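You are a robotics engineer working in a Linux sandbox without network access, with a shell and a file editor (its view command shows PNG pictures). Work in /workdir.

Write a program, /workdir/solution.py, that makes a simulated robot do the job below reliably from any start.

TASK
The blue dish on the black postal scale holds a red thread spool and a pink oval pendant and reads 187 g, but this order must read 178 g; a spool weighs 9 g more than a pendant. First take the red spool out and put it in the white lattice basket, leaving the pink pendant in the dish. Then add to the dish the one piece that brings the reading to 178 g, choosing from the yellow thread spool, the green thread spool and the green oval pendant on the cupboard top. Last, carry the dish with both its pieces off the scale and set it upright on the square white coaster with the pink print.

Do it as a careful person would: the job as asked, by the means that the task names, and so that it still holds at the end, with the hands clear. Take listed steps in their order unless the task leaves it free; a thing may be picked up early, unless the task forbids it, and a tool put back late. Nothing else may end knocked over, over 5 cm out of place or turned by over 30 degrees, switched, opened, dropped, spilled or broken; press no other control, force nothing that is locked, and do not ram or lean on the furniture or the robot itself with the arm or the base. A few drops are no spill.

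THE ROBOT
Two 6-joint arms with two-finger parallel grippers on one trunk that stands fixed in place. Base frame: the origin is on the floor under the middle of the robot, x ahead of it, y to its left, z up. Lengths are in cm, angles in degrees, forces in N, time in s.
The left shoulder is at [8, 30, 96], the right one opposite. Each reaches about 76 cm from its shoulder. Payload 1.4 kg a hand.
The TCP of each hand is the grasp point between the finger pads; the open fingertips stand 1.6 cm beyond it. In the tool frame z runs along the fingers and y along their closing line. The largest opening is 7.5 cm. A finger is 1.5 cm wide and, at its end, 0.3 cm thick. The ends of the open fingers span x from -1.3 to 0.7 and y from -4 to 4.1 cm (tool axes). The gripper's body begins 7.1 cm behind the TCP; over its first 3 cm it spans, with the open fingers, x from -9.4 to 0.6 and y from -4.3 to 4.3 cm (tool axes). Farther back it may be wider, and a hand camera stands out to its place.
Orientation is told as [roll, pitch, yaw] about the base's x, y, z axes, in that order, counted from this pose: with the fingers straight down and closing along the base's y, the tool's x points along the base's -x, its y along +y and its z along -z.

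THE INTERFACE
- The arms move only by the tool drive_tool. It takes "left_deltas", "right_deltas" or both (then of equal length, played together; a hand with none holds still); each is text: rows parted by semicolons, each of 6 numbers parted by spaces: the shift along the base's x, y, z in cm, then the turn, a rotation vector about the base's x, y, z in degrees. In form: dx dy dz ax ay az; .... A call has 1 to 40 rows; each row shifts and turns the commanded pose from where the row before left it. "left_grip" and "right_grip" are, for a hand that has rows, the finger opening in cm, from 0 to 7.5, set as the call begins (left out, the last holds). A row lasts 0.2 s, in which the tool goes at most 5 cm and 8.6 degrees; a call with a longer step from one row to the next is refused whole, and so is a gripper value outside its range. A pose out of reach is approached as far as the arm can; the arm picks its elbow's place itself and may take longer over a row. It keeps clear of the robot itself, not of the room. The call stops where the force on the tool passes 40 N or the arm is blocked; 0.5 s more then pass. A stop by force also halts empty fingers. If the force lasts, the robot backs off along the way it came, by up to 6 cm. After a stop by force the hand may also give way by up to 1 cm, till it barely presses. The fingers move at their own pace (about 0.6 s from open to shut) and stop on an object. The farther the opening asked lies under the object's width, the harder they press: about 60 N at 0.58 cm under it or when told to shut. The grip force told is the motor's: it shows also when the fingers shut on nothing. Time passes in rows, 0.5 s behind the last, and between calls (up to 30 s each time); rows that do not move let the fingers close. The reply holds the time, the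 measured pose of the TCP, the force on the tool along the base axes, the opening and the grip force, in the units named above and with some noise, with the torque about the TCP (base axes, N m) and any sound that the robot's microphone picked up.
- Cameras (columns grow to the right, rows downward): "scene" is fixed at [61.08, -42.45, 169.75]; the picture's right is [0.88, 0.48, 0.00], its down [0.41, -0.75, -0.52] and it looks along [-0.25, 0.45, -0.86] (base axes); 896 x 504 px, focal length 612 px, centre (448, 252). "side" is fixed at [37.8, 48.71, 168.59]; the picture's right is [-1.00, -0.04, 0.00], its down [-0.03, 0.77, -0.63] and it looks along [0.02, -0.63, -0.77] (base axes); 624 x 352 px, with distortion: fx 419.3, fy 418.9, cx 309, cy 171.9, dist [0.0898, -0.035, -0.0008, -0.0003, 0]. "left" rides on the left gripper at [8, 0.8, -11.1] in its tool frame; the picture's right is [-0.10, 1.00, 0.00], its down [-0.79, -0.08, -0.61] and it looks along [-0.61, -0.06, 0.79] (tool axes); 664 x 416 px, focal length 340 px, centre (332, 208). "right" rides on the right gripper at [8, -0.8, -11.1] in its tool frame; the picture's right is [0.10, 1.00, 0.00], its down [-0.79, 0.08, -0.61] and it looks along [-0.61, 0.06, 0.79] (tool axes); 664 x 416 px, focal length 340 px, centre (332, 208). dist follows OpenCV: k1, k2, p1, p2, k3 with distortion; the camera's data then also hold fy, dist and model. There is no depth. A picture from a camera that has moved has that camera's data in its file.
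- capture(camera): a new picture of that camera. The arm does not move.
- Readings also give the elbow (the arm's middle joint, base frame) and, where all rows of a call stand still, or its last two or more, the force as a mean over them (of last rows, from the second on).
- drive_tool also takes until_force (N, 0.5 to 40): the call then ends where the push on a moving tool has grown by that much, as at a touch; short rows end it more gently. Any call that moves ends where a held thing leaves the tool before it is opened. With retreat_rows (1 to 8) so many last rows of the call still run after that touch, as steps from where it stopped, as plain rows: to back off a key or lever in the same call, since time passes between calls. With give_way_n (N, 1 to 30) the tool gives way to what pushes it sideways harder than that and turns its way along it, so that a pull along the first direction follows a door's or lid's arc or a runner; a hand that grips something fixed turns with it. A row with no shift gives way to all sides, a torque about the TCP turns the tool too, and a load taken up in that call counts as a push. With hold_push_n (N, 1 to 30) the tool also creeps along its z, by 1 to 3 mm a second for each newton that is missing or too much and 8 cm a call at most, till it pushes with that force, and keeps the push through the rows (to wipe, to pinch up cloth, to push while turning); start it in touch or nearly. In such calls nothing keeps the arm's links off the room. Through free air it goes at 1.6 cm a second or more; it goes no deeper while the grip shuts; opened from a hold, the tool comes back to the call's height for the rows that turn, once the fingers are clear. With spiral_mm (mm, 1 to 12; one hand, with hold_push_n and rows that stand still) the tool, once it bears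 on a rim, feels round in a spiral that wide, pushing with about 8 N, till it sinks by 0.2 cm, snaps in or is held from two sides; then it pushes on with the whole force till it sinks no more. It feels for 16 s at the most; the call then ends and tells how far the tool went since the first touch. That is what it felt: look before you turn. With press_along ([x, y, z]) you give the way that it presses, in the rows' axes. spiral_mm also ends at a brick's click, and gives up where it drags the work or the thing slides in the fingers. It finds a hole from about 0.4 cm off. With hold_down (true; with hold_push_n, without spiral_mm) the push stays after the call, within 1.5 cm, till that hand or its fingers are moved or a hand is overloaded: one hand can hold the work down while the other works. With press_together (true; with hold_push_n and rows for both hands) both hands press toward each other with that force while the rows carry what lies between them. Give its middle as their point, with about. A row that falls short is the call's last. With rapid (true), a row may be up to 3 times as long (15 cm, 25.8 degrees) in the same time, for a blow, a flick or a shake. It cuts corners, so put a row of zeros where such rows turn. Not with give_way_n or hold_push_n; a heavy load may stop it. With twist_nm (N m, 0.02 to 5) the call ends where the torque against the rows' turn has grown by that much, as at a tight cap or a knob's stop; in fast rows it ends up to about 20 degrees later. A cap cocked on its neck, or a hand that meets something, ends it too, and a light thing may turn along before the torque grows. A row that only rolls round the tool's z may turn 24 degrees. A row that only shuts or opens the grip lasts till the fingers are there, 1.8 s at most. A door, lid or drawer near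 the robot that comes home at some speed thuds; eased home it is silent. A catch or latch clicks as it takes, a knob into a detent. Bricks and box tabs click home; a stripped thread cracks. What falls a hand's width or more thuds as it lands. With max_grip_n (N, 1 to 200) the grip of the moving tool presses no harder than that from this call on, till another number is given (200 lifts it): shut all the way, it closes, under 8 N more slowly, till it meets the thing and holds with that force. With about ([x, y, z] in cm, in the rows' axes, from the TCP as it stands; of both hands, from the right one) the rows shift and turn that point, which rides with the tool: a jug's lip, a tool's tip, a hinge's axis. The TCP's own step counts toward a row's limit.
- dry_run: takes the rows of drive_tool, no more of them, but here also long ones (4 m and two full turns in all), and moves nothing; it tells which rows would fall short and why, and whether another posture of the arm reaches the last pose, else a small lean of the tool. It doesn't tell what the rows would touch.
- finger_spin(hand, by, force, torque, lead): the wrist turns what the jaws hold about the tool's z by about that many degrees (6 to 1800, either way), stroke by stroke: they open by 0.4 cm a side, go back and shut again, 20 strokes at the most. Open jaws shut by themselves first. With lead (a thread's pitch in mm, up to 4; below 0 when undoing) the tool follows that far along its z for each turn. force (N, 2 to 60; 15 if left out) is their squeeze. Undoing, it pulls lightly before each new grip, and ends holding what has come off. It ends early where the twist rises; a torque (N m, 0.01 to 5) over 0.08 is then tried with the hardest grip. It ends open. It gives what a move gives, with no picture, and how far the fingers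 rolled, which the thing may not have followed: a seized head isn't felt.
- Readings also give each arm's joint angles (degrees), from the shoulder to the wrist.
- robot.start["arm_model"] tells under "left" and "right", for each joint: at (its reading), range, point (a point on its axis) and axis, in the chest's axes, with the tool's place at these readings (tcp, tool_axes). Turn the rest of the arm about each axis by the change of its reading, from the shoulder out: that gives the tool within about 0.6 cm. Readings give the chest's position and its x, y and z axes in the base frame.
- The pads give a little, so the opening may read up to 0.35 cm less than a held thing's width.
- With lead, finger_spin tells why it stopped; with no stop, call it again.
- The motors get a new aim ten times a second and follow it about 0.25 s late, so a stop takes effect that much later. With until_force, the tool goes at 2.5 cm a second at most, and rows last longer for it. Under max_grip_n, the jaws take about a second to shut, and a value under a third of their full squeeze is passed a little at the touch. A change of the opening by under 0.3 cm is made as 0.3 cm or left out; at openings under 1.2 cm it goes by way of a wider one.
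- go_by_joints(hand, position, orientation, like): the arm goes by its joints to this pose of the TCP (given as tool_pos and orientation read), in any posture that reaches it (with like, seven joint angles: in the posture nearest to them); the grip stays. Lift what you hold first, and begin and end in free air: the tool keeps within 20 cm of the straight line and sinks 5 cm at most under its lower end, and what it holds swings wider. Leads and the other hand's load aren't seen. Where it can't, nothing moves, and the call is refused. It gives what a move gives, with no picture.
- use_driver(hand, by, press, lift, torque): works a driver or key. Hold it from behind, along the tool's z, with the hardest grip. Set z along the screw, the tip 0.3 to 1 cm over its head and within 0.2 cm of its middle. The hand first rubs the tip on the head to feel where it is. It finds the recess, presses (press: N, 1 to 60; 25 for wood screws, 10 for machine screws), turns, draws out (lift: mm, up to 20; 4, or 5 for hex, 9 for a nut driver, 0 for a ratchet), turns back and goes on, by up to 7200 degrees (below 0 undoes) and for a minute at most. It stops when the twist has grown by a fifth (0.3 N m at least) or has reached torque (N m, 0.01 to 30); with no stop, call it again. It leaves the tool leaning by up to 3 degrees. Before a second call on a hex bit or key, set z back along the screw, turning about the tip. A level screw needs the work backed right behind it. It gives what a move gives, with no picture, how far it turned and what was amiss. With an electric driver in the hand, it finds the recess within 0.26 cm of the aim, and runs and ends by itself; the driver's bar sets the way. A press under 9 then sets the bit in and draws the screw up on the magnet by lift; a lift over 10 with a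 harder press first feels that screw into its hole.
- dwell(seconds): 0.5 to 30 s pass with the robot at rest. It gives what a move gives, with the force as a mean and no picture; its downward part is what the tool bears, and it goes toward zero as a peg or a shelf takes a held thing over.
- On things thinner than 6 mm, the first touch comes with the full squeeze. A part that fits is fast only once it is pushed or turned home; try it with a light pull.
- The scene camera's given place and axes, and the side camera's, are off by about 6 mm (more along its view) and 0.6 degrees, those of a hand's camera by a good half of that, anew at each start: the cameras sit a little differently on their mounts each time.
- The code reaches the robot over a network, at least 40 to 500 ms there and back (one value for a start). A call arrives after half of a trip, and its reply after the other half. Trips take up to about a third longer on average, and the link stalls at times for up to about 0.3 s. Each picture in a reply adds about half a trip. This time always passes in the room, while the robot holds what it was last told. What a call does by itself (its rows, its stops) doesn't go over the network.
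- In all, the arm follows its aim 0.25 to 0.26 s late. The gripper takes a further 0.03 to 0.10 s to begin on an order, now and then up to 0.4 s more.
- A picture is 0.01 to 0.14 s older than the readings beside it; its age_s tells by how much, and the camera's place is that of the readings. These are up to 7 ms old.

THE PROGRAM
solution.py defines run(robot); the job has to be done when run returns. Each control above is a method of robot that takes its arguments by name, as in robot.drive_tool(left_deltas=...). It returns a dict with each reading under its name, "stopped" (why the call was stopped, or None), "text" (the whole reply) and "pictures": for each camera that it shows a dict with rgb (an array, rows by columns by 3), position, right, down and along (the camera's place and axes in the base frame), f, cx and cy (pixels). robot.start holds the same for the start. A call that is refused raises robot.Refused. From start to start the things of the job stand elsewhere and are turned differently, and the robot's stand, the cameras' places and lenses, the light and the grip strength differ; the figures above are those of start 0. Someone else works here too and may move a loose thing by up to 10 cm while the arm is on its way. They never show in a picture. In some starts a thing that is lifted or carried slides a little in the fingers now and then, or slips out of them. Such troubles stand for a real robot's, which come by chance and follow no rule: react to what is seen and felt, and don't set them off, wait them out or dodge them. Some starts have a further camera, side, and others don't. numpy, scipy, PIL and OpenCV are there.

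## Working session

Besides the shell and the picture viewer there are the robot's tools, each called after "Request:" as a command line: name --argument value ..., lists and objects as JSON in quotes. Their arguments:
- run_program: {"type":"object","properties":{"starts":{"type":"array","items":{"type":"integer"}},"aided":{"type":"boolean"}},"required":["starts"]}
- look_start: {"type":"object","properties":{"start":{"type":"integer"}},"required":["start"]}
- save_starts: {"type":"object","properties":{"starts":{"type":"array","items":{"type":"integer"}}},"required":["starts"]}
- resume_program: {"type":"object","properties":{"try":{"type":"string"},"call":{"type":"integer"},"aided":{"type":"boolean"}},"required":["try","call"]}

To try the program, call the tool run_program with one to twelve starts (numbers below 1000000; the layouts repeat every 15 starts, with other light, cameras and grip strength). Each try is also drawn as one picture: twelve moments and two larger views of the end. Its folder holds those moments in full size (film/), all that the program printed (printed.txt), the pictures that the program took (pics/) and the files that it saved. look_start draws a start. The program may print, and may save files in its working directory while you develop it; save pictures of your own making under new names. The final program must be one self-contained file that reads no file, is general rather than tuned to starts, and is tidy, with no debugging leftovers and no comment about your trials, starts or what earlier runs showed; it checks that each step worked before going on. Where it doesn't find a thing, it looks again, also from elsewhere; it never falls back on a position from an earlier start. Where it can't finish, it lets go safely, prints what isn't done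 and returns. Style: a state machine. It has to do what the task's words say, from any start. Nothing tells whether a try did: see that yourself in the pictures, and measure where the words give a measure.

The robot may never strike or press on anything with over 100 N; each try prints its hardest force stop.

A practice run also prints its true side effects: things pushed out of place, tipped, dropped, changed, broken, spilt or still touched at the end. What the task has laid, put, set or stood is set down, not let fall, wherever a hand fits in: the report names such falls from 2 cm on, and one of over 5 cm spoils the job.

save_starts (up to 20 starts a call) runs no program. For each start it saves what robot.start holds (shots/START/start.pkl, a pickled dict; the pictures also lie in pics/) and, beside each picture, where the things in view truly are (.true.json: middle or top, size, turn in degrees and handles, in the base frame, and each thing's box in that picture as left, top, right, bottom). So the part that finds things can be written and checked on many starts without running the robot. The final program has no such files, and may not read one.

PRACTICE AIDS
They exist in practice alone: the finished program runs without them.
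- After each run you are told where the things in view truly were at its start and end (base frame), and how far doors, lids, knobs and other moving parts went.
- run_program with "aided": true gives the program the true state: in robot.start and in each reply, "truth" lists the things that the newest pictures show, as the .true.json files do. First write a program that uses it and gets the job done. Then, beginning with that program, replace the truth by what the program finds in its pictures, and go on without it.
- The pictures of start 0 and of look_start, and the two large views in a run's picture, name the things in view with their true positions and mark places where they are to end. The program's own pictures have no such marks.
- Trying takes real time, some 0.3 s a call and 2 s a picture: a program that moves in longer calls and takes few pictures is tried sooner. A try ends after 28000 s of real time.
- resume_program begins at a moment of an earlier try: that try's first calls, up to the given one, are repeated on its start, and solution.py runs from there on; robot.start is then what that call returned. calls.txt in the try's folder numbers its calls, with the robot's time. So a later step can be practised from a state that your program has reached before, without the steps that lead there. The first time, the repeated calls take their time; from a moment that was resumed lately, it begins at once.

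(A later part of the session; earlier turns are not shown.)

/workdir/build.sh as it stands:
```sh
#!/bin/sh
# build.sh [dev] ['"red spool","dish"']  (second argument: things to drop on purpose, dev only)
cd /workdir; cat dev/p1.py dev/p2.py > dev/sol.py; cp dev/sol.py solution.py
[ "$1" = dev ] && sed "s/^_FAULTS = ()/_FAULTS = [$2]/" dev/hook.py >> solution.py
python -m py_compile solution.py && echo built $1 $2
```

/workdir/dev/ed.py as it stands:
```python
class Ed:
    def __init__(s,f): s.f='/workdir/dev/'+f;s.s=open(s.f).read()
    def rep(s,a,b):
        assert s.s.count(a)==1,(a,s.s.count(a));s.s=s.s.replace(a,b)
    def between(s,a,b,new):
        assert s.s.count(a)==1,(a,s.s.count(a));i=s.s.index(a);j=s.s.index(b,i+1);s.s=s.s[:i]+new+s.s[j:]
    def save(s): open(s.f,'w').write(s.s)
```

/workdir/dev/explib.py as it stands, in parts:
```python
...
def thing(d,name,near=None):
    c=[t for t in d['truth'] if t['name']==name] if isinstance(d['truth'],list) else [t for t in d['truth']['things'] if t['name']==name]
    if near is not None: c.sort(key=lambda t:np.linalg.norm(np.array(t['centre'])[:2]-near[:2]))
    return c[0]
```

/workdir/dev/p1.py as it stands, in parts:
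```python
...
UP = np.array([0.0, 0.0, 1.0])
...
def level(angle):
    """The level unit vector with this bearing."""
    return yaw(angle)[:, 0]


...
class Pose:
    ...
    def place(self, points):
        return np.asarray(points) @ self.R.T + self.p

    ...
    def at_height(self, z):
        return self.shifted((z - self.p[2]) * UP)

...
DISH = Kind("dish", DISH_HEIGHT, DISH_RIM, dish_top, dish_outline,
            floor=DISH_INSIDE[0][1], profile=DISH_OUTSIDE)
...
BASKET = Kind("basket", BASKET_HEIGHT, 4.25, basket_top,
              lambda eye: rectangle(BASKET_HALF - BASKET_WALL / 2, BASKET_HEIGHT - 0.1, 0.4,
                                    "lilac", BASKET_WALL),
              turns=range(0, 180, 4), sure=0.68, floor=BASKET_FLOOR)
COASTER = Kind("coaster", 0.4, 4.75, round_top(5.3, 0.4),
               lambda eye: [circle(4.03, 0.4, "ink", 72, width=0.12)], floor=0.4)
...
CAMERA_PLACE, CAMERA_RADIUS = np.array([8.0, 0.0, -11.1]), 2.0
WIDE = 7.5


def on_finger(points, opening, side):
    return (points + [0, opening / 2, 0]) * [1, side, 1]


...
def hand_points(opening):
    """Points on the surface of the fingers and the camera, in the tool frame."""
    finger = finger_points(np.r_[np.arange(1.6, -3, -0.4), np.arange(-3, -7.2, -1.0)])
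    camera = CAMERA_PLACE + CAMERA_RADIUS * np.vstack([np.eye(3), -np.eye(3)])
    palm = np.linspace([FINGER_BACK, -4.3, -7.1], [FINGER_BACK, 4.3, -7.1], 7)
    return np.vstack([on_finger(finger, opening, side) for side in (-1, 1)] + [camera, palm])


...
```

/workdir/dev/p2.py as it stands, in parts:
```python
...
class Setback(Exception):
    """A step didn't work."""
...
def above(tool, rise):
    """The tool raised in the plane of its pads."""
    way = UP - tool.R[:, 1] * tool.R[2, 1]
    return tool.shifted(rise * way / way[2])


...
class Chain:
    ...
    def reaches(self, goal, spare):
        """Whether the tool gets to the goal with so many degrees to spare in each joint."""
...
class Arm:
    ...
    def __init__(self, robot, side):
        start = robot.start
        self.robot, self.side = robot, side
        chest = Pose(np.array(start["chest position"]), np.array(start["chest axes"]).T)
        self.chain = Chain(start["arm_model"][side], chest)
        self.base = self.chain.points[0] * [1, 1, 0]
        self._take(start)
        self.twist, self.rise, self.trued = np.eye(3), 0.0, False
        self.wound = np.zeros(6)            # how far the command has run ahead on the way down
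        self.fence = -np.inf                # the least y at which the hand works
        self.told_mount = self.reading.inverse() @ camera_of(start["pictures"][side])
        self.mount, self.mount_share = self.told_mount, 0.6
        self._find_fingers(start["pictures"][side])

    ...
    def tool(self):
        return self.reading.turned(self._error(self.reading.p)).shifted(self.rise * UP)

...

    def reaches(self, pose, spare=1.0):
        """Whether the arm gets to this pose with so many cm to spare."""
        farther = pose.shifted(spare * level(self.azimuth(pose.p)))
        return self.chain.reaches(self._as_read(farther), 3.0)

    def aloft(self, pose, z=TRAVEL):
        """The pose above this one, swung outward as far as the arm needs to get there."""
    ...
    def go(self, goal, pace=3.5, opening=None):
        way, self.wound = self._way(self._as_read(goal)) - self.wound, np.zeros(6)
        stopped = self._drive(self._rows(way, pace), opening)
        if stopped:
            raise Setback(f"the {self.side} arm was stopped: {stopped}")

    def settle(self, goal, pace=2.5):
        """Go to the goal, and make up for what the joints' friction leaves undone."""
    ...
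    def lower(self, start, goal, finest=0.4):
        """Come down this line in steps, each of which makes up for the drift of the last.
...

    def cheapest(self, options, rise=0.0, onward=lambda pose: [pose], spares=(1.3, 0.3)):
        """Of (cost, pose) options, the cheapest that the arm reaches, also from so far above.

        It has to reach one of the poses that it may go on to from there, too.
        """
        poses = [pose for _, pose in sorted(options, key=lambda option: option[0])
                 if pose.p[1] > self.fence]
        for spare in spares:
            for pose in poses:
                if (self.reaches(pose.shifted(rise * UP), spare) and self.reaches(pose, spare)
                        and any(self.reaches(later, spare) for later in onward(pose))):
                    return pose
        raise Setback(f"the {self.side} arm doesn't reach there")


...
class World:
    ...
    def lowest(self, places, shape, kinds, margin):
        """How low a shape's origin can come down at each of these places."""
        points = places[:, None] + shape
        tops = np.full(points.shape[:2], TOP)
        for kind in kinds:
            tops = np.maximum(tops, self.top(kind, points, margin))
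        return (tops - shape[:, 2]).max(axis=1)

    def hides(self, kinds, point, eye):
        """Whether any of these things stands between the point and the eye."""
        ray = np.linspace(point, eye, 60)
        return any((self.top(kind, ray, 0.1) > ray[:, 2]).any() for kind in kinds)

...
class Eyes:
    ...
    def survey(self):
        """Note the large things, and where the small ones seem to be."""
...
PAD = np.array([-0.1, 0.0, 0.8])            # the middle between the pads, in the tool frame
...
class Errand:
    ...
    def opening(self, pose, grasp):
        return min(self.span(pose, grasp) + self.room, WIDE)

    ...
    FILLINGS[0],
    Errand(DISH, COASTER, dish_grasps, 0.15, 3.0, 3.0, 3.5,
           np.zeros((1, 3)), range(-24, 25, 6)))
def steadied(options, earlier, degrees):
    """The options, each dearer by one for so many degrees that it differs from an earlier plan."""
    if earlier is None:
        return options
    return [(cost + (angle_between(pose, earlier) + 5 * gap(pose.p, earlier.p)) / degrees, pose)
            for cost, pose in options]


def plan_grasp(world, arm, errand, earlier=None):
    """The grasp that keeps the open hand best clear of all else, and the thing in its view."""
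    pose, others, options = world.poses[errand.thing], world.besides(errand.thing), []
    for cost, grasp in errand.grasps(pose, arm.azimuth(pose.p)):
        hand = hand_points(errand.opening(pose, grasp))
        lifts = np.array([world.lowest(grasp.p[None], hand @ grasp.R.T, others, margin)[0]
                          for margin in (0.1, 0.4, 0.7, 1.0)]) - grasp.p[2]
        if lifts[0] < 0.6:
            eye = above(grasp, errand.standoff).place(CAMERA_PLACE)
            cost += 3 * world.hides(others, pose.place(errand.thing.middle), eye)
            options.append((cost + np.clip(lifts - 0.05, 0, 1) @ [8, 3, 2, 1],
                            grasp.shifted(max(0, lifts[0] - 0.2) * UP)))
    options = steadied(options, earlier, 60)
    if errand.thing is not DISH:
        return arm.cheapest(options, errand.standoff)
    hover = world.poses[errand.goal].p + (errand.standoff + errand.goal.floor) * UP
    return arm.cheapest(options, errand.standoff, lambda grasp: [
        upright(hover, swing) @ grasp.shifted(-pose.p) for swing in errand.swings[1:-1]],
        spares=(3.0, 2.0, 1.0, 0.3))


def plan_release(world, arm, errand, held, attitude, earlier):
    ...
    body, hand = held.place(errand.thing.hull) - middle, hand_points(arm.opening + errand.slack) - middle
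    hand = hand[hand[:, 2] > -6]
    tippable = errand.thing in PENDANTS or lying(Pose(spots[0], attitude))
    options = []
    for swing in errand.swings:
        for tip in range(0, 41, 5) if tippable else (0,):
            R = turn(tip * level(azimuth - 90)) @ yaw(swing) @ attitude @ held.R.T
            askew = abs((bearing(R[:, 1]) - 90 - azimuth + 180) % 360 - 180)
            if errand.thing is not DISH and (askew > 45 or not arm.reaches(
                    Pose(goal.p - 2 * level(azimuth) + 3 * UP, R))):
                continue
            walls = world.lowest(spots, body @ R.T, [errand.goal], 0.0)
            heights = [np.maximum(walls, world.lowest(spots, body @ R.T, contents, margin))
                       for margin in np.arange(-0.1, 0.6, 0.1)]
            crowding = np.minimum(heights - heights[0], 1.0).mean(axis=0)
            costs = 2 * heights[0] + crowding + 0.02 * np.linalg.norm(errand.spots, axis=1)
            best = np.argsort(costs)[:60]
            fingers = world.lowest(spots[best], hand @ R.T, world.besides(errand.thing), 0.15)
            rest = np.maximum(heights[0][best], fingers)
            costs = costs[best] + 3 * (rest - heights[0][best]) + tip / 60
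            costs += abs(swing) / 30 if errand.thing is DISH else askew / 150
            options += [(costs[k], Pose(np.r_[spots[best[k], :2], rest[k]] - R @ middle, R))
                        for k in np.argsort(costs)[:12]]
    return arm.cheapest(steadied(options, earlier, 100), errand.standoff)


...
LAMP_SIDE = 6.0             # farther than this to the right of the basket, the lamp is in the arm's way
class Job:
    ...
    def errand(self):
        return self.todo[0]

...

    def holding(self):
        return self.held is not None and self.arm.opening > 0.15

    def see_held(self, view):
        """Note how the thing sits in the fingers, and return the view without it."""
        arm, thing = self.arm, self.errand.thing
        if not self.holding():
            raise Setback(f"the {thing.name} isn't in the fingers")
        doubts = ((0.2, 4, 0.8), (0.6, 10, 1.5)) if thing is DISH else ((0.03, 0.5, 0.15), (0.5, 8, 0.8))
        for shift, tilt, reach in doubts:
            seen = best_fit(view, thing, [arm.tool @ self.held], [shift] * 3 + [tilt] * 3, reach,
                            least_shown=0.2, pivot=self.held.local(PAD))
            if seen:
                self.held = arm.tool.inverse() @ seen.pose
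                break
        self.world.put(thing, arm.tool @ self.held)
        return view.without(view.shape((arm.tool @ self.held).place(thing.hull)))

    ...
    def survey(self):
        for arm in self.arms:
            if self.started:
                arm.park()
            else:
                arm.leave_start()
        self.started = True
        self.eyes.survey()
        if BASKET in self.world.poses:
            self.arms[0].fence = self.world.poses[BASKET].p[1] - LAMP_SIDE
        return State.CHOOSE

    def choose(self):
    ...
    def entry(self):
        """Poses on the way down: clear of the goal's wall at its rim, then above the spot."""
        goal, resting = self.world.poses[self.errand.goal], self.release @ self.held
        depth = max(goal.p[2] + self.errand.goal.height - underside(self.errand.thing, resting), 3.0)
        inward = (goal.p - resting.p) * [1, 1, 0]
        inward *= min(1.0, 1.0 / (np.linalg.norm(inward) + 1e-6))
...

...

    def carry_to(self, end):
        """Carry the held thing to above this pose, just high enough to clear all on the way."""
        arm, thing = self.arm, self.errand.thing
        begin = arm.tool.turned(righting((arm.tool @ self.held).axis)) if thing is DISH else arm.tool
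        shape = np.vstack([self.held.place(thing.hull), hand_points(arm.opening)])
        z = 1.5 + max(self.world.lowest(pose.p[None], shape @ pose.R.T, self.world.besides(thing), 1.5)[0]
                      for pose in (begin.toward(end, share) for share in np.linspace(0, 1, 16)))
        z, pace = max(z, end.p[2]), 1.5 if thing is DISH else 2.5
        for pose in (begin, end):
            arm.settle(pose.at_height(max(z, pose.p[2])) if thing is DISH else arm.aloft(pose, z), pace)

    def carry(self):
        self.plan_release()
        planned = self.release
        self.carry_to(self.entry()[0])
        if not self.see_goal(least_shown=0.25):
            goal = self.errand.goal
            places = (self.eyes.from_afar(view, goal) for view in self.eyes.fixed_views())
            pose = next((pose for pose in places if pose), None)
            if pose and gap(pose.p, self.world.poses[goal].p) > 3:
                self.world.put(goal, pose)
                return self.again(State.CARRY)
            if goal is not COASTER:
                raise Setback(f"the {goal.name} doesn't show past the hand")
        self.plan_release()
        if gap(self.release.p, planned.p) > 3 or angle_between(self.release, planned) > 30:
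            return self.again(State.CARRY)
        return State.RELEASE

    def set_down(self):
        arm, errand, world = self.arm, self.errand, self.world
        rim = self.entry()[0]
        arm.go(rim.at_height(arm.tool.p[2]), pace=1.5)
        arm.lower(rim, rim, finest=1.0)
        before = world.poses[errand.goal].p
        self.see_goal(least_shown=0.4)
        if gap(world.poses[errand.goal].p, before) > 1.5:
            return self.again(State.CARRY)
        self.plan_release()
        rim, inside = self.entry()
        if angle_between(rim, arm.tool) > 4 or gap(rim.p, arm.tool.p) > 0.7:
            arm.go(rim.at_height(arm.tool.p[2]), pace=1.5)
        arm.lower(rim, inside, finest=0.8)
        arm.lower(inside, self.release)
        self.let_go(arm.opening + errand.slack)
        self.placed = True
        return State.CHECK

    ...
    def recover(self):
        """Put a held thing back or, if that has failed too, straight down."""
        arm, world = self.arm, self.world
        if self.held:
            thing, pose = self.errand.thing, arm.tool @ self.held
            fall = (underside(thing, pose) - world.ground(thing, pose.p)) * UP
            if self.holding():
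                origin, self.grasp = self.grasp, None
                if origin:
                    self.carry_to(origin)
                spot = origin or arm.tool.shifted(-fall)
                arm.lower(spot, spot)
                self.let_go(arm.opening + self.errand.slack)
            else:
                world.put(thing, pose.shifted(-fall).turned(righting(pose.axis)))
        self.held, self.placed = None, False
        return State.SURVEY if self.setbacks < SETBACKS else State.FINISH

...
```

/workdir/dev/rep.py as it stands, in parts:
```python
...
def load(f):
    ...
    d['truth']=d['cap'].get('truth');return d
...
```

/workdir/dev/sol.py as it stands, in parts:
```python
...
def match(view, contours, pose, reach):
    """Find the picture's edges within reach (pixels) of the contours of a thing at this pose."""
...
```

```bash
cd /workdir; grep -v 'twist\|capture\|yellow\|green sp' runs/019_start26/log.txt | awk '/DROPPED/{d=1} d&&/^== approach/{p=1} p' | grep -v until_force | cut -c1-150 | head -34; echo ....; grep -B3 'stopped' runs/019_start25/log.txt | cut -c1-230; grep 'plan ' runs/019_start25/log.txt | sed -n 3,8p | cut -c1-90
```

```text
== approach the red spool in the basket cpu 6.9
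   plan grasp [50.03 -4.75 91.02] heading -16 az 30 lean 32
#56 t91.0 r 11 d [-3.    1.48 -0.26] 46deg -> [46.02 -3.45 97.15] F [-0.6, -1.0, -1.4] w 5.66 0.1 {'right_grip': np.float64(5.705186757877879)}  
   fit dish [52.78 -1.72 86.91] lean 1.1 share 0.96 shown 0.93 err [ 0.23 -0.13  0.16] true tilt 0
   fit red spool [52.57 -3.13 87.99] lean 45.6 share 0.79 shown 0.66 err [ 0.33 -0.05 -0.11] true tilt 49
   fit pink pendant [54.13 -0.84 87.22] lean 0.9 share 0.78 shown 0.89 err [ 0.02  0.36 -0.03] true tilt 0
   plan grasp [50.24 -4.64 91.03] heading -15 az 30 lean 32
#58 t93.6 r 3 d [ 4.26 -1.21  0.89] 2deg -> [50.21 -4.66 98.87] F [-10.3, -8.1, -5.0] w 6.16 0.0 {'right_grip': np.float64(6.202121774304475)}  
== take the red spool in the basket cpu 7.3
   lowered, off [-0.02  0.01 -0.65] 0.7deg
   fit dish [52.82 -1.79 86.82] lean 0.3 share 1.00 shown 0.91 err [ 0.32 -0.2   0.07] true tilt 0
   fit red spool [52.71 -3.09 88.1 ] lean 48.1 share 0.91 shown 0.61 err [ 0.44 -0.08 -0.06] true tilt 49
   lowered, off [ 0.07 -0.04 -0.11] 0.3deg
   fit dish [53.02 -1.7  86.78] lean 0.2 share 0.88 shown 0.84 err [ 0.52 -0.09  0.03] true tilt 0
   fit red spool [52.21 -2.8  88.27] lean 48.2 share 0.79 shown 0.38 err [0.04 0.11 0.1 ] true tilt 49
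#68 t110.7 r 1 d [0. 0. 0.] 0deg -> [51.01 -3.96 92.36] F [3.6, 2.4, 3.2] w 2.89 52.4 {'right_grip': 0.0}  
#69 t112.4 r 4 d [-0.03  0.07  2.41] 1deg -> [49.95 -4.89 93.25] F [-5.5, -4.5, -3.7] w 2.85 52.0   
   NOFIT red spool 1
   NOFIT red spool 1 [52.89 -2.87 91.19] share 0.09 shown 0.76
== carry the red spool in the basket cpu 7.8
   plan release [ 46.59 -21.46  90.84] heading 16 az 12 lean 39 held [-0.16  2.12  3.49] [-14.23  48.8  136.98] foot [ 0.05 -0.9   1.8 ]
#71 t115.1 r 3 d [0.   0.   4.13] 0deg -> [49.72 -4.98 97.28] F [-9.4, -6.6, -6.0] w 0.55 52.2   
#72 t116.3 r 1 d [0.48 0.25 0.34] 1deg -> [50.31 -4.61 97.59] F [4.8, 3.2, 0.3] w 0.55 51.9   
#73 t120.3 r 15 d [ -3.78 -15.95   0.03] 47deg -> [ 47.1  -19.83  97.09] F [7.5, 5.1, -0.2] w 0.55 51.4   
#74 t121.4 r 1 d [-0.57 -0.73  0.53] 2deg -> [ 46.76 -20.52  97.48] F [8.3, 5.5, 1.1] w 0.55 52.4   
   NOFIT red spool 1
   NOFIT red spool 1
   NOFIT basket 11 [ 46.36 -20.54  85.11] share 0.37 shown 0.86
   NOFIT basket 10 [ 72.18 -47.93  85.  ] share 0.30 shown 1.00
   NOFIT basket 4 [54.82 23.9  86.29] share 0.49 shown 0.93
   fit basket [ 46.36 -28.49  87.26] lean 0.2 share 0.71 shown 1.00 err [ 0.67 -0.79  2.26] true tilt 0
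== carry the red spool in the basket cpu 9.6
   plan release [ 42.96 -27.77  89.34] heading -4 az 3 lean 39 held [-0.16  2.12  3.49] [-14.23  48.8  136.98] foot [-2.42 -0.28  0.3 ]
#78 t126.2 r 1 d [0. 0. 0.] 0deg -> [ 46.74 -20.54  97.49] F [6.1, 4.1, -0.1] w 0.55 52.4   
....
   plan release [49.72 -4.2  89.2 ] heading -13 az -38 lean 22 held [0.13 0.   1.66] [-0.1   7.74 -2.45] foot [-1.93 -0.05  0.81]
== set_down the green pendant in the dish cpu 30.4
#108 t165.6 l 1 d [ 0.14 -0.36  0.  ] 2deg -> [50.91 -4.3  96.04] F [-9.1, 7.1, -2.9] w 3.22 58.6   
#109 t167.0 l 2 d [-0.13  0.09 -1.  ] 1deg -> [50.43 -3.99 94.02] F [-4.5, 4.6, -0.4] w 3.22 58.7 {'until_force': 20.0} stopped in row 2 (left hand): the force on the tool passed its limit at 40 N (the readings are from after the 
--
   plan release [49.59 -3.59 89.2 ] heading -13 az -38 lean 22 held [0.13 0.   1.66] [-0.08  7.54 -2.45] foot [-1.93 -0.05  0.81]
== set_down the green pendant in the dish cpu 32.0
#118 t177.6 l 5 d [-1.79  1.52  0.  ] 8deg -> [50.55 -3.72 98.77] F [-12.1, 9.5, -4.7] w 3.22 59.3   
#119 t178.7 l 3 d [ 0.03  0.11 -1.48] 3deg -> [49.04 -2.66 92.44] F [-13.8, 9.7, -9.3] w 3.22 59.1 {'until_force': 20.0} stopped in row 2 (left hand): the force on the tool passed its limit at 40 N (the readings are from after the
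   plan release [ 48.7  -20.19  89.3 ] heading -0 az 13 lean 32 held [1.58 0.07 3.73] [ 7.
   plan grasp [ 57.09 -19.11  87.04] heading 67 az 12 lean 30
   plan grasp [ 56.86 -18.74  87.04] heading 69 az 12 lean 30
   plan release [ 46.93 -22.74  88.61] heading 39 az 10 lean 30 held [ 1.92  0.01 -0.4 ] [
   plan release [ 46.65 -22.86  88.61] heading 39 az 10 lean 30 held [ 1.92  0.01 -0.4 ] [
   plan release [ 46.28 -23.14  88.66] heading 38 az 10 lean 30 held [ 1.72 -0.   -0.24] [
```

View /workdir/runs/019_start26/film.png

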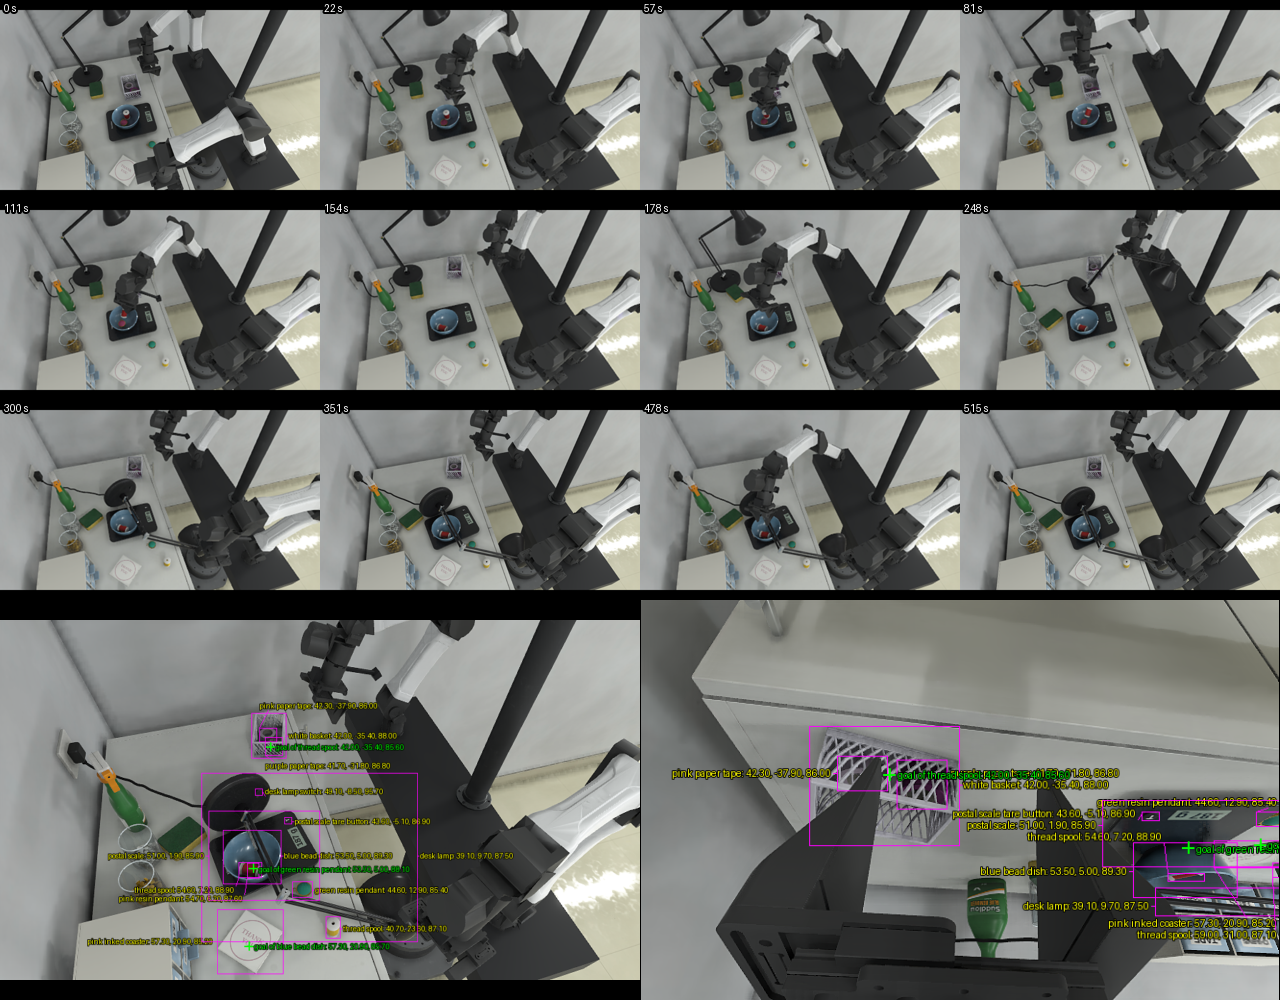

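```bash
cd /workdir && awk '/^== carry the green/{p=1} /^== check the green/{if(p)exit} p' runs/019_start25/log.txt | grep -v 'capture' | cut -c1-420 | sed 's/{.until_force.: 20.0}/UF/; s/  */ /g' | head -52; grep -n 'drive_tool' runs/019_start25/calls.txt | sed -n 1,2p | cut -c1-200
```

```text
== carry the green pendant in the dish cpu 28.9
 plan release [49.49 -3.95 89.2 ] heading -13 az -38 lean 22 held [ 0.14 -0. 1.66] [-0.02 7.82 -2.46] foot [-1.93 -0.05 0.81]
#105 t160.7 l 4 d [0. 0. 6.21] 0deg -> [47.62 13.05 95.81] F [-10.3, 3.6, -4.5] w 3.22 59.3 
#106 t163.6 l 11 d [ 2.87 -16.97 -0.07] 22deg -> [50.57 -3.78 95.61] F [-4.5, 4.4, -2.1] w 3.22 59.7 
 fit green pendant [51.06 -4.13 93.68] lean 17.4 share 0.81 shown 0.88 err [-0.62 -1.66 1.11] true tilt 17
 fit dish [52.18 -4.47 88.05] lean 0.9 share 0.96 shown 0.84 err [-0.05 -1.75 1.3 ] true tilt 0
 twist [ 0.44 6.18 -0.01] rise -1.61
 fit pink pendant [53.5 -3.47 87.26] lean 0.3 share 0.81 shown 0.86 err [-0.2 -1.17 0.01] true tilt 0
 plan release [49.72 -4.2 89.2 ] heading -13 az -38 lean 22 held [0.13 0. 1.66] [-0.1 7.74 -2.45] foot [-1.93 -0.05 0.81]
== set_down the green pendant in the dish cpu 30.4
#108 t165.6 l 1 d [ 0.14 -0.36 0. ] 2deg -> [50.91 -4.3 96.04] F [-9.1, 7.1, -2.9] w 3.22 58.6 
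#109 t167.0 l 2 d [-0.13 0.09 -1. ] 1deg -> [50.43 -3.99 94.02] F [-4.5, 4.6, -0.4] w 3.22 58.7 UF stopped in row 2 (left hand): the force on the tool passed its limit at 40 N (the readings are from after the stop); the commanded pose is now the measured one 
 lowered, off [-0.29 0.18 -1.51] 1.6deg
 NOFIT green pendant 1 [50.27 -3.75 89.25] share 0.44 shown 0.88
 NOFIT green pendant 1 [50.12 -3.7 89.35] share 0.44 shown 0.85
 fit dish [52.89 -4.71 87.21] lean 0.2 share 0.84 shown 0.50 err [ 0.8 -2.32 0.46] true tilt 0
 fit pink pendant [55. -3.84 87.3 ] lean 0.1 share 0.96 shown 0.32 err [ 1.3 -2.04 0.05] true tilt 0
== carry the green pendant in the dish cpu 30.5
 plan release [51.34 -5.24 89.27] heading -13 az -38 lean 27 held [0.13 0. 1.66] [-0.1 7.74 -2.45] foot [-1.84 -0.59 0.93]
#111 t169.4 l 3 d [0. 0. 4.53] 6deg -> [50.37 -3.89 98.15] F [11.1, -8.0, 3.4] w 3.22 58.8 
#112 t170.4 l 1 d [-0.45 0.33 -1.15] 2deg -> [50.11 -3.64 97.85] F [11.2, -8.6, 3.8] w 3.22 58.7 
#113 t171.4 l 1 d [-0.19 0.08 -0.85] 2deg -> [49.92 -3.58 98.03] F [2.1, -1.3, 1.1] w 3.22 59.1 
#114 t172.3 l 1 d [ 0. 0.02 -1.03] 1deg -> [50.01 -3.72 97.52] F [-9.6, 7.1, -3.8] w 3.22 59.0 
#115 t173.4 l 2 d [ 2.28 -1.21 -0.52] 6deg -> [52.01 -4.92 95.22] F [-5.4, 2.9, -3.1] w 3.22 59.3 
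#116 t174.7 l 2 d [ 0.28 -0.01 1.78] 2deg -> [52.38 -5.08 97.27] F [-4.7, 2.8, -2.7] w 3.22 58.7 
 fit green pendant [53. -5.49 94.17] lean 23.6 share 0.78 shown 0.88 err [-0.51 -1.31 0.09] true tilt 24
 fit dish [51.98 -3.82 87.08] lean 0.2 share 1.00 shown 0.68 err [-0.13 -1.42 0.33] true tilt 0
 twist [ 0.39 6.42 -0.01] rise -1.89
 fit pink pendant [53.49 -2.69 87.14] lean 0.2 share 0.88 shown 1.00 err [-0.21 -0.89 -0.11] true tilt 0
 plan release [49.59 -3.59 89.2 ] heading -13 az -38 lean 22 held [0.13 0. 1.66] [-0.08 7.54 -2.45] foot [-1.93 -0.05 0.81]
== set_down the green pendant in the dish cpu 32.0
#118 t177.6 l 5 d [-1.79 1.52 0. ] 8deg -> [50.55 -3.72 98.77] F [-12.1, 9.5, -4.7] w 3.22 59.3 
#119 t178.7 l 3 d [ 0.03 0.11 -1.48] 3deg -> [49.04 -2.66 92.44] F [-13.8, 9.7, -9.3] w 3.22 59.1 UF stopped in row 2 (left hand): the force on the tool passed its limit at 40 N (the readings are from after the stop); the commanded pose is now the measured one ["left hand out of reach, approached as far as the arm can: row 2 (row 2: the arm can't take that pose from this posture; short by 0.7 cm a
 lowered, off [-1.55 0.91 -3.38] 7.0deg
 NOFIT green pendant 1 [49.4 -2.88 88.95] share 0.48 shown 0.88
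 NOFIT green pendant 1 [49.28 -2.84 89.03] share 0.48 shown 0.88
 fit dish [52.01 -4.02 86.65] lean 0.8 share 0.91 shown 0.48 err [ 0.74 -2.04 -0.1 ] true tilt 0
 fit pink pendant [53.47 -2.94 87.15] lean 0.1 share 0.96 shown 0.32 err [ 0.47 -1.54 -0.1 ] true tilt 0
 plan release [49.4 -3.71 89.2 ] heading -13 az -38 lean 22 held [0.13 0. 1.66] [-0.08 7.54 -2.45] foot [-1.93 -0.05 0.81]
#121 t181.5 l 4 d [ 1.28 -0.95 0. ] 7deg -> [51.19 -4.18 94.61] F [11.9, -8.8, 2.9] w 3.22 58.7 
#122 t182.9 l 3 d [-1.34 0.33 -0.8 ] 4deg -> [50.62 -4.14 95.57] F [8.5, -4.8, 1.6] w 3.22 59.3 UF 
#123 t184.3 l 3 d [-0.73 0.3 -0.8 ] 3deg -> [49.58 -3.68 94.68] F [-3.9, 2.9, -2.7] w 3.22 59.4 UF 
#124 t185.5 l 2 d [-0.23 -0.02 -0.8 ] 1deg -> [49.27 -3.63 92.62] F [4.1, -2.7, 1.3] w 3.22 59.0 UF 
 lowered, off [-0.13 0.08 -1.5 ] 1.5deg
#125 t186.6 l 2 d [ 0.09 -0.06 -0.76] 1deg -> [49.35 -3.75 92. ] F [7.9, -5.6, 1.6] w 3.22 59.2 UF 
#126 t187.5 l 1 d [ 0.03 0.03 -0.45] 0deg -> [49.35 -3.67 91.5 ] F [6.8, -4.6, 1.5] w 3.22 58.8 UF 
#127 t188.6 l 1 d [ 0.03 -0.03 -0.4 ] 0deg -> [49.32 -3.76 91.17] F [3.4, -2.2, -0.3] w 3.22 59.8 UF 
 lowered, off [-0.08 -0.05 0.08] 0.3deg
#128 t189.7 l 2 d [ 0.28 -0.13 0.58] 1deg -> [49.66 -3.92 91.78] F [9.9, -7.6, 2.1] w 3.22 59.2 
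#129 t190.8 l 1 d [0. 0. 0.] 0deg -> [49.68 -3.89 91.75] F [4.1, -3.9, 0.1] w 4.22 0.0 {'left_grip': 4.17} 
#130 t192.7 l 6 d [0.1 0.42 3.5 ] 0deg -> [49.78 -3.73 96.54] F [-6.4, 5.5, -2.7] w 4.22 0.0 
#131 t194.0 l 3 d [0. 0. 3.35] 3deg -> [49.81 -3.61 98.63] F [10.1, -8.5, 4.6] w 4.22 0.1 
1:1 2.0 s drive_tool
2:2 3.9 s drive_tool
```

```bash
cd /workdir && cat > dev/t_force.py <<'E'
import re,sys,glob,numpy as np
for pre in sys.argv[1:]:
  for r in sorted(glob.glob('/workdir/runs/%s*'%pre)):
    st='';rows=[];oor=0;z0=None;jump=(0,'')
    for l in open(r+'/log.txt'):
        if l.startswith('=='): w=l.split(); st=w[1][:5]+':'+(w[3] if len(w)>3 else '')
        m=re.match(r'#(\d+) t\S+ (\w) \d+ d \[(.*?)\].*-> \[(.*?)\] F \[(.*?)\]',l)
        if m:
            F=np.array(m[5].split(','),float); rows.append((np.linalg.norm(F),st,m[1]))
            oor+='out of reach' in l
            d=np.array(m[3].split(),float);p=np.array(m[4].split(),float)
            if 'until_force' in l and z0 is not None and (z0-p[2])+d[2]>jump[0]: jump=((z0-p[2])+d[2],st+'#'+m[1])
            z0=p[2]
    rows.sort(reverse=True)
    print(r[-11:],'oor',oor,'drop %.1f %s |'%jump,' '.join('%.0f %s#%s'%x for x in rows[:2]))
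E
python dev/t_force.py 010 011 014; python - <<'E'
import pickle,numpy as np
d=pickle.load(open('/workdir/shots/0/start.pkl','rb'));m=d['arm_model']['left']
for k in ('at','range','point','axis'): print(k,np.round(m[k],1).tolist())
print(m['tcp'])
E
```

```text
010_start24 oor 1 drop 1.3 take:red#19 | 15 appro:dish#116 14 searc:green#52
010_start25 oor 1 drop 0.9 take:green#58 | 15 set_d:green#83 15 check:dish#121
010_start26 oor 0 drop 0.6 take:green#61 | 14 appro:green#52 14 searc:green#50
010_start27 oor 0 drop 1.0 set_d:green#77 | 16 carry:green#72 15 take:green#59
010_start28 oor 1 drop 0.7 set_d:green#83 | 13 set_d:green#95 13 check:red#9
010_start29 oor 0 drop 1.6 set_d:green#79 | 15 set_d:green#85 14 set_d:green#81
010_start30 oor 1 drop 1.5 set_d:green#73 | 14 appro:green#50 14 carry:dish#114
010_start31 oor 1 drop 0.7 set_d:green#78 | 17 appro:red#15 16 carry:green#70
010_start32 oor 1 drop 1.2 take:red#17 | 13 check:green#53 12 set_d:green#93
011_start33 oor 1 drop 1.5 set_d:green#76 | 14 set_d:green#90 14 check:dish#138
011_start34 oor 1 drop 1.4 set_d:green#83 | 15 appro:red#13 14 take:dish#122
011_start35 oor 0 drop 0.3 take:red#22 | 13 check:green#50 13 searc:red#11
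011_start36 oor 0 drop 0.6 take:red#17 | 12 carry:dish#114 12 take:green#56
011_start37 oor 1 drop 0.4 take:red#22 | 14 take:green#61 13 appro:dish#102
011_start39 oor 1 drop 1.0 set_d:green#85 | 16 take:green#73 16 check:green#52
011_start40 oor 1 drop 1.7 set_d:green#92 | 18 set_d:green#91 18 set_d:green#93
011_start41 oor 1 drop 0.8 take:red#18 | 16 carry:green#74 15 check:dish#129
011_start42 oor 0 drop 0.9 take:red#20 | 16 set_d:green#79 14 searc:red#11
011_start43 oor 0 drop 1.1 set_d:green#87 | 15 carry:green#82 13 check:red#48
011_start44 oor 1 drop 0.7 take:red#17 | 16 carry:red#27 14 searc:red#11
011_start45 oor 1 drop 1.0 set_d:green#78 | 15 set_d:dish#124 15 searc:dish#94
014_start46 oor 1 drop 1.3 set_d:green#86 | 17 set_d:dish#120 15 carry:green#80
014_start47 oor 1 drop 1.5 set_d:green#92 | 16 carry:red#30 16 appro:red#15
014_start48 oor 1 drop 1.0 take:dish#110 | 16 carry:green#72 16 set_d:green#78
014_start49 oor 0 drop 0.8 set_d:green#78 | 16 searc:red#11 16 carry:green#73
014_start50 oor 0 drop 0.5 take:red#22 | 13 set_d:green#81 13 take:red#22
014_start51 oor 0 drop 1.0 take:red#17 | 15 appro:red#15 14 take:green#58
at [0.2, 26.6, 0.0, 93.0, 59.9, 90.5, -0.3]
range [[-148.0, 173.0], [-88.0, 118.0], [0.0, 0.0], [2.0, 175.0], [-88.0, 88.0], [2.0, 178.0], [-118.0, 118.0]]
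point [[6.0, 30.0, -4.1], [8.0, 30.0, 0.0], [8.0, 30.0, 0.0], [19.8, 30.0, 23.6], [44.1, 29.9, 16.7], [48.1, 29.9, 9.3], [44.2, 29.9, 5.8]]
axis [[0.0, 0.0, -1.0], [0.0, 1.0, 0.0], [0.0, 0.0, 0.0], [0.0, 1.0, 0.0], [0.0, 1.0, 0.0], [1.0, -0.0, 0.0], [-0.0, -0.0, 1.0]]
[39.9, 30.08, -7.37]
```

```bash
cd /workdir && for r in runs/01[014]_*; do awk -v r=$(basename $r) '/^== /{st=$2" "$4} /out of reach/{s=$0; sub(/.*out of reach/,"",s); print r, st, $1, $3, substr(s,37,130)}' $r/log.txt; done | cut -c1-190
```

```text
010_start24 survey red #1 r row 7 (row 7: the arm would meet the robot's body; short by 0.4 cm and 1.0 degrees)"]
010_start25 survey red #1 r row 6 (row 6: the arm would meet the robot's body; short by 0.3 cm and 2.0 degrees)"]
010_start28 set_down green #80 l row 2 (row 2: the arm can't take that pose from this posture; short by 0.3 cm and 1.0 degrees)"]
010_start30 set_down green #72 r row 2 (row 2: the arm can't take that pose from this posture; short by 0.4 cm and 1.0 degrees)"]
010_start31 survey red #1 r row 7 (row 7: the arm would meet the robot's body; short by 0.4 cm and 1.0 degrees)"]
010_start32 survey red #1 r row 7 (row 7: the arm would meet the robot's body; short by 0.6 cm and 1.0 degrees)"]
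011_start33 survey red #1 r row 7 (row 7: the arm would meet the robot's body; short by 0.5 cm and 1.0 degrees)"]
011_start34 survey red #1 r row 5 (row 5: the arm would meet the robot's body; short by 0.4 cm and 2.0 degrees)"]
011_start37 survey red #1 r row 5 (row 5: the arm would meet the robot's body; short by 0.3 cm and 2.0 degrees)"]
011_start39 survey red #1 r row 7 (row 7: the arm would meet the robot's body; short by 0.3 cm and 1.0 degrees)"]
011_start40 survey red #1 r row 6 (row 6: the arm would meet the robot's body; short by 0.4 cm and 2.0 degrees)"]
011_start41 survey red #1 r row 5 (row 5: the arm would meet the robot's body; short by 0.3 cm and 1.0 degrees)"]
011_start44 set_down green #80 l row 2 (row 2: joint 4 at its end (1 is at the shoulder); short by 0.3 cm and 2.0 degrees)']
011_start45 set_down green #77 r row 2 (row 2: the arm can't take that pose from this posture; short by 0.4 cm and 1.0 degrees)"]
014_start46 survey red #1 r row 7 (row 7: the arm would meet the robot's body; short by 0.3 cm and 1.0 degrees)"]
014_start47 survey red #1 r row 7 (row 7: the arm would meet the robot's body; short by 0.6 cm and 1.0 degrees)"]
014_start48 survey red #1 r row 7 (row 7: the arm would meet the robot's body; short by 0.4 cm and 1.0 degrees)"]
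```

```bash
cd /workdir && python - <<'E'
import sys; sys.path.insert(0,'dev')
from ed import Ed
e=Ed('p2.py')
e.rep('''    def hides(self, kinds, point, eye):
        """Whether any of these things stands between the point and the eye."""
        ray = np.linspace(point, eye, 60)
''','''    def between(self, kinds, a, b):
        """Whether any of these things stands between the two points."""
        ray = np.linspace(a, b, 60)
''')
e.rep('''        hand = hand_points(errand.opening(pose, grasp))
        lifts = np.array([world.lowest(grasp.p[None], hand @ grasp.R.T, others, margin)[0]
                          for margin in (0.1, 0.4, 0.7, 1.0)]) - grasp.p[2]
        if lifts[0] < 0.6:
            eye = above(grasp, errand.standoff).place(CAMERA_PLACE)
            cost += 3 * world.hides(others, pose.place(errand.thing.middle), eye)
''','''        opening = errand.opening(pose, grasp)
        hand = hand_points(opening) @ grasp.R.T
        lifts = np.array([world.lowest(grasp.p[None], hand, others, margin)[0]
                          for margin in (0.1, 0.4, 0.7, 1.0)]) - grasp.p[2]
        pads = grasp.place([on_finger(PAD, opening, side) for side in (-1, 1)])
        if lifts[0] < 0.6 and not world.between(others, *pads):
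            eye = above(grasp, errand.standoff).place(CAMERA_PLACE)
            cost += 3 * world.between(others, pose.place(errand.thing.middle), eye)
''')
e.rep("def reaches(self, pose, spare=1.0):","def reaches(self, pose, spare=1.5):")
e.rep("spares=(1.3, 0.3)):","spares=(2.0, 1.0, 0.3)):")
e.rep("                 if pose.p[1] > self.fence]","                 if min(pose.p[1], pose.place(WRIST)[1]) > self.fence]")
e.rep("self.fence = -np.inf                # the least y at which the hand works","self.fence = -np.inf                # the least y at which the hand and the wrist work")
e.rep("    return arm.cheapest(steadied(options, earlier, 100), errand.standoff)","    return arm.cheapest(steadied(options, earlier, 100), max(errand.standoff, errand.goal.height))")
e.rep('''            if errand.thing is not DISH and (askew > 45 or not arm.reaches(
                    Pose(goal.p - 2 * level(azimuth) + 3 * UP, R))):
''','''            if errand.thing is not DISH and (askew > 45 or not arm.reaches(
                    Pose(goal.p - 2 * level(azimuth) + 5 * UP, R), spare=0.3)):
''')
e.rep('''        self.started = True
        self.eyes.survey()
        if BASKET in self.world.poses:
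            self.arms[0].fence = self.world.poses[BASKET].p[1] - LAMP_SIDE
''','''        self.started = True
        self.eyes.survey()
        if BASKET in self.world.poses:
            right = self.arms[0]
            right.fence = max(right.fence, self.world.poses[BASKET].p[1] - LAMP_SIDE)
''')
e.rep('''    def holding(self):
        return self.held is not None and self.arm.opening > 0.15

''','''    def feel(self, thinnest):
        if self.arm.opening < thinnest:
            raise Setback(f"the {self.errand.thing.name} isn't in the fingers")

''')
e.rep('''        if not self.holding():
            raise Setback(f"the {thing.name} isn't in the fingers")
''','''        self.feel(self.errand.thinnest)
''')
e.rep('''        z, pace = max(z, end.p[2]), 1.5 if thing is DISH else 2.5
        for pose in (begin, end):
            arm.settle(pose.at_height(max(z, pose.p[2])) if thing is DISH else arm.aloft(pose, z), pace)
''','''        z, pace, width = max(z, end.p[2]), 1.5 if thing is DISH else 2.5, arm.opening
        for pose in (begin, end):
            arm.settle(pose.at_height(max(z, pose.p[2])) if thing is DISH else arm.aloft(pose, z), pace)
            self.feel(min(width / 2, self.errand.thinnest))
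''')
e.rep("            if self.holding():\n","            if arm.opening > SHUT:\n")
e.rep("Errand(DISH, COASTER, dish_grasps, 0.15,","Errand(DISH, COASTER, dish_grasps, SHUT,")
e.rep('''        rim = self.entry()[0]
        arm.go(rim.at_height(arm.tool.p[2]), pace=1.5)
        arm.lower(rim, rim, finest=1.0)
''','''        rim = self.entry()[0]
        arm.lower(self.line_up(rim), rim, finest=1.0)
''')
e.rep('''            arm.go(rim.at_height(arm.tool.p[2]), pace=1.5)
        arm.lower(rim, inside, finest=0.8)
''','''            self.line_up(rim)
        arm.lower(rim, inside, finest=0.8)
''')
e.rep('''    def carry(self):
''','''    def line_up(self, pose):
        """Bring the held thing over this pose without going up or down. Gives the pose aimed at."""
        over = self.lifted(pose, self.arm.tool.p[2]).at_height(self.arm.tool.p[2])
        self.arm.go(over, pace=1.5)
        return over

    def carry(self):
''')
e.rep('''    def carry_to(self, end):
''','''    def lifted(self, pose, z):
        """The pose raised to this height. The dish stays level, a piece may be swung for reach."""
        return pose.at_height(max(z, pose.p[2])) if self.errand.thing is DISH else self.arm.aloft(pose, z)

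    def carry_to(self, end):
''')
e.rep("arm.settle(pose.at_height(max(z, pose.p[2])) if thing is DISH else arm.aloft(pose, z), pace)","arm.settle(self.lifted(pose, z), pace)")
e.save()
e=Ed('p1.py')
e.rep('''WIDE = 7.5
''','''WRIST = np.array([0.0, 0.0, -20.0])
WIDE, SHUT = 7.5, 0.15              # openings
''')
e.save()
E
grep -n "def lower" -A20 dev/p2.py | head -24; ./build.sh dev
```

```text
176:    def lower(self, start, goal, finest=0.4):
177-        """Come down this line in steps, each of which makes up for the drift of the last.
178-
179-        It ends early where the hand or its load comes to rest on something.
180-        """
181-        stalls = 0
182-        while stalls < 3 and self.tool.p[2] > goal.p[2] + finest / 2:
183-            z = self.tool.p[2]
184-            step = np.clip((z - goal.p[2]) / 2, finest, 3.0)
185-            here, there = (start.toward(goal, share) for share in np.interp(
186-                [z, z - step], [goal.p[2], start.p[2] + 1e-6], [1.0, 0.0]))
187-            aim = self._as_read(there.shifted(0.3 * (self.tool.p - here.p)).at_height(z - step))
188-            stopped = self._drive(self._rows(self._way(aim), 1.0), until_force=TOUCH)
189-            if stopped and "force" not in stopped:
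190-                raise Setback(f"the {self.side} arm was stopped: {stopped}")
191-            stalls = stalls + 1 if self.tool.p[2] > z - step / 4 else 0
192-            self.wound = np.zeros(6) if stopped else self.wound + self._way(aim)
193-
194-    def ease(self):
195-        """Stop pressing on what the hand has come to rest on."""
196-        if np.linalg.norm(self.wound[:3]) > 0.6:
built dev
```

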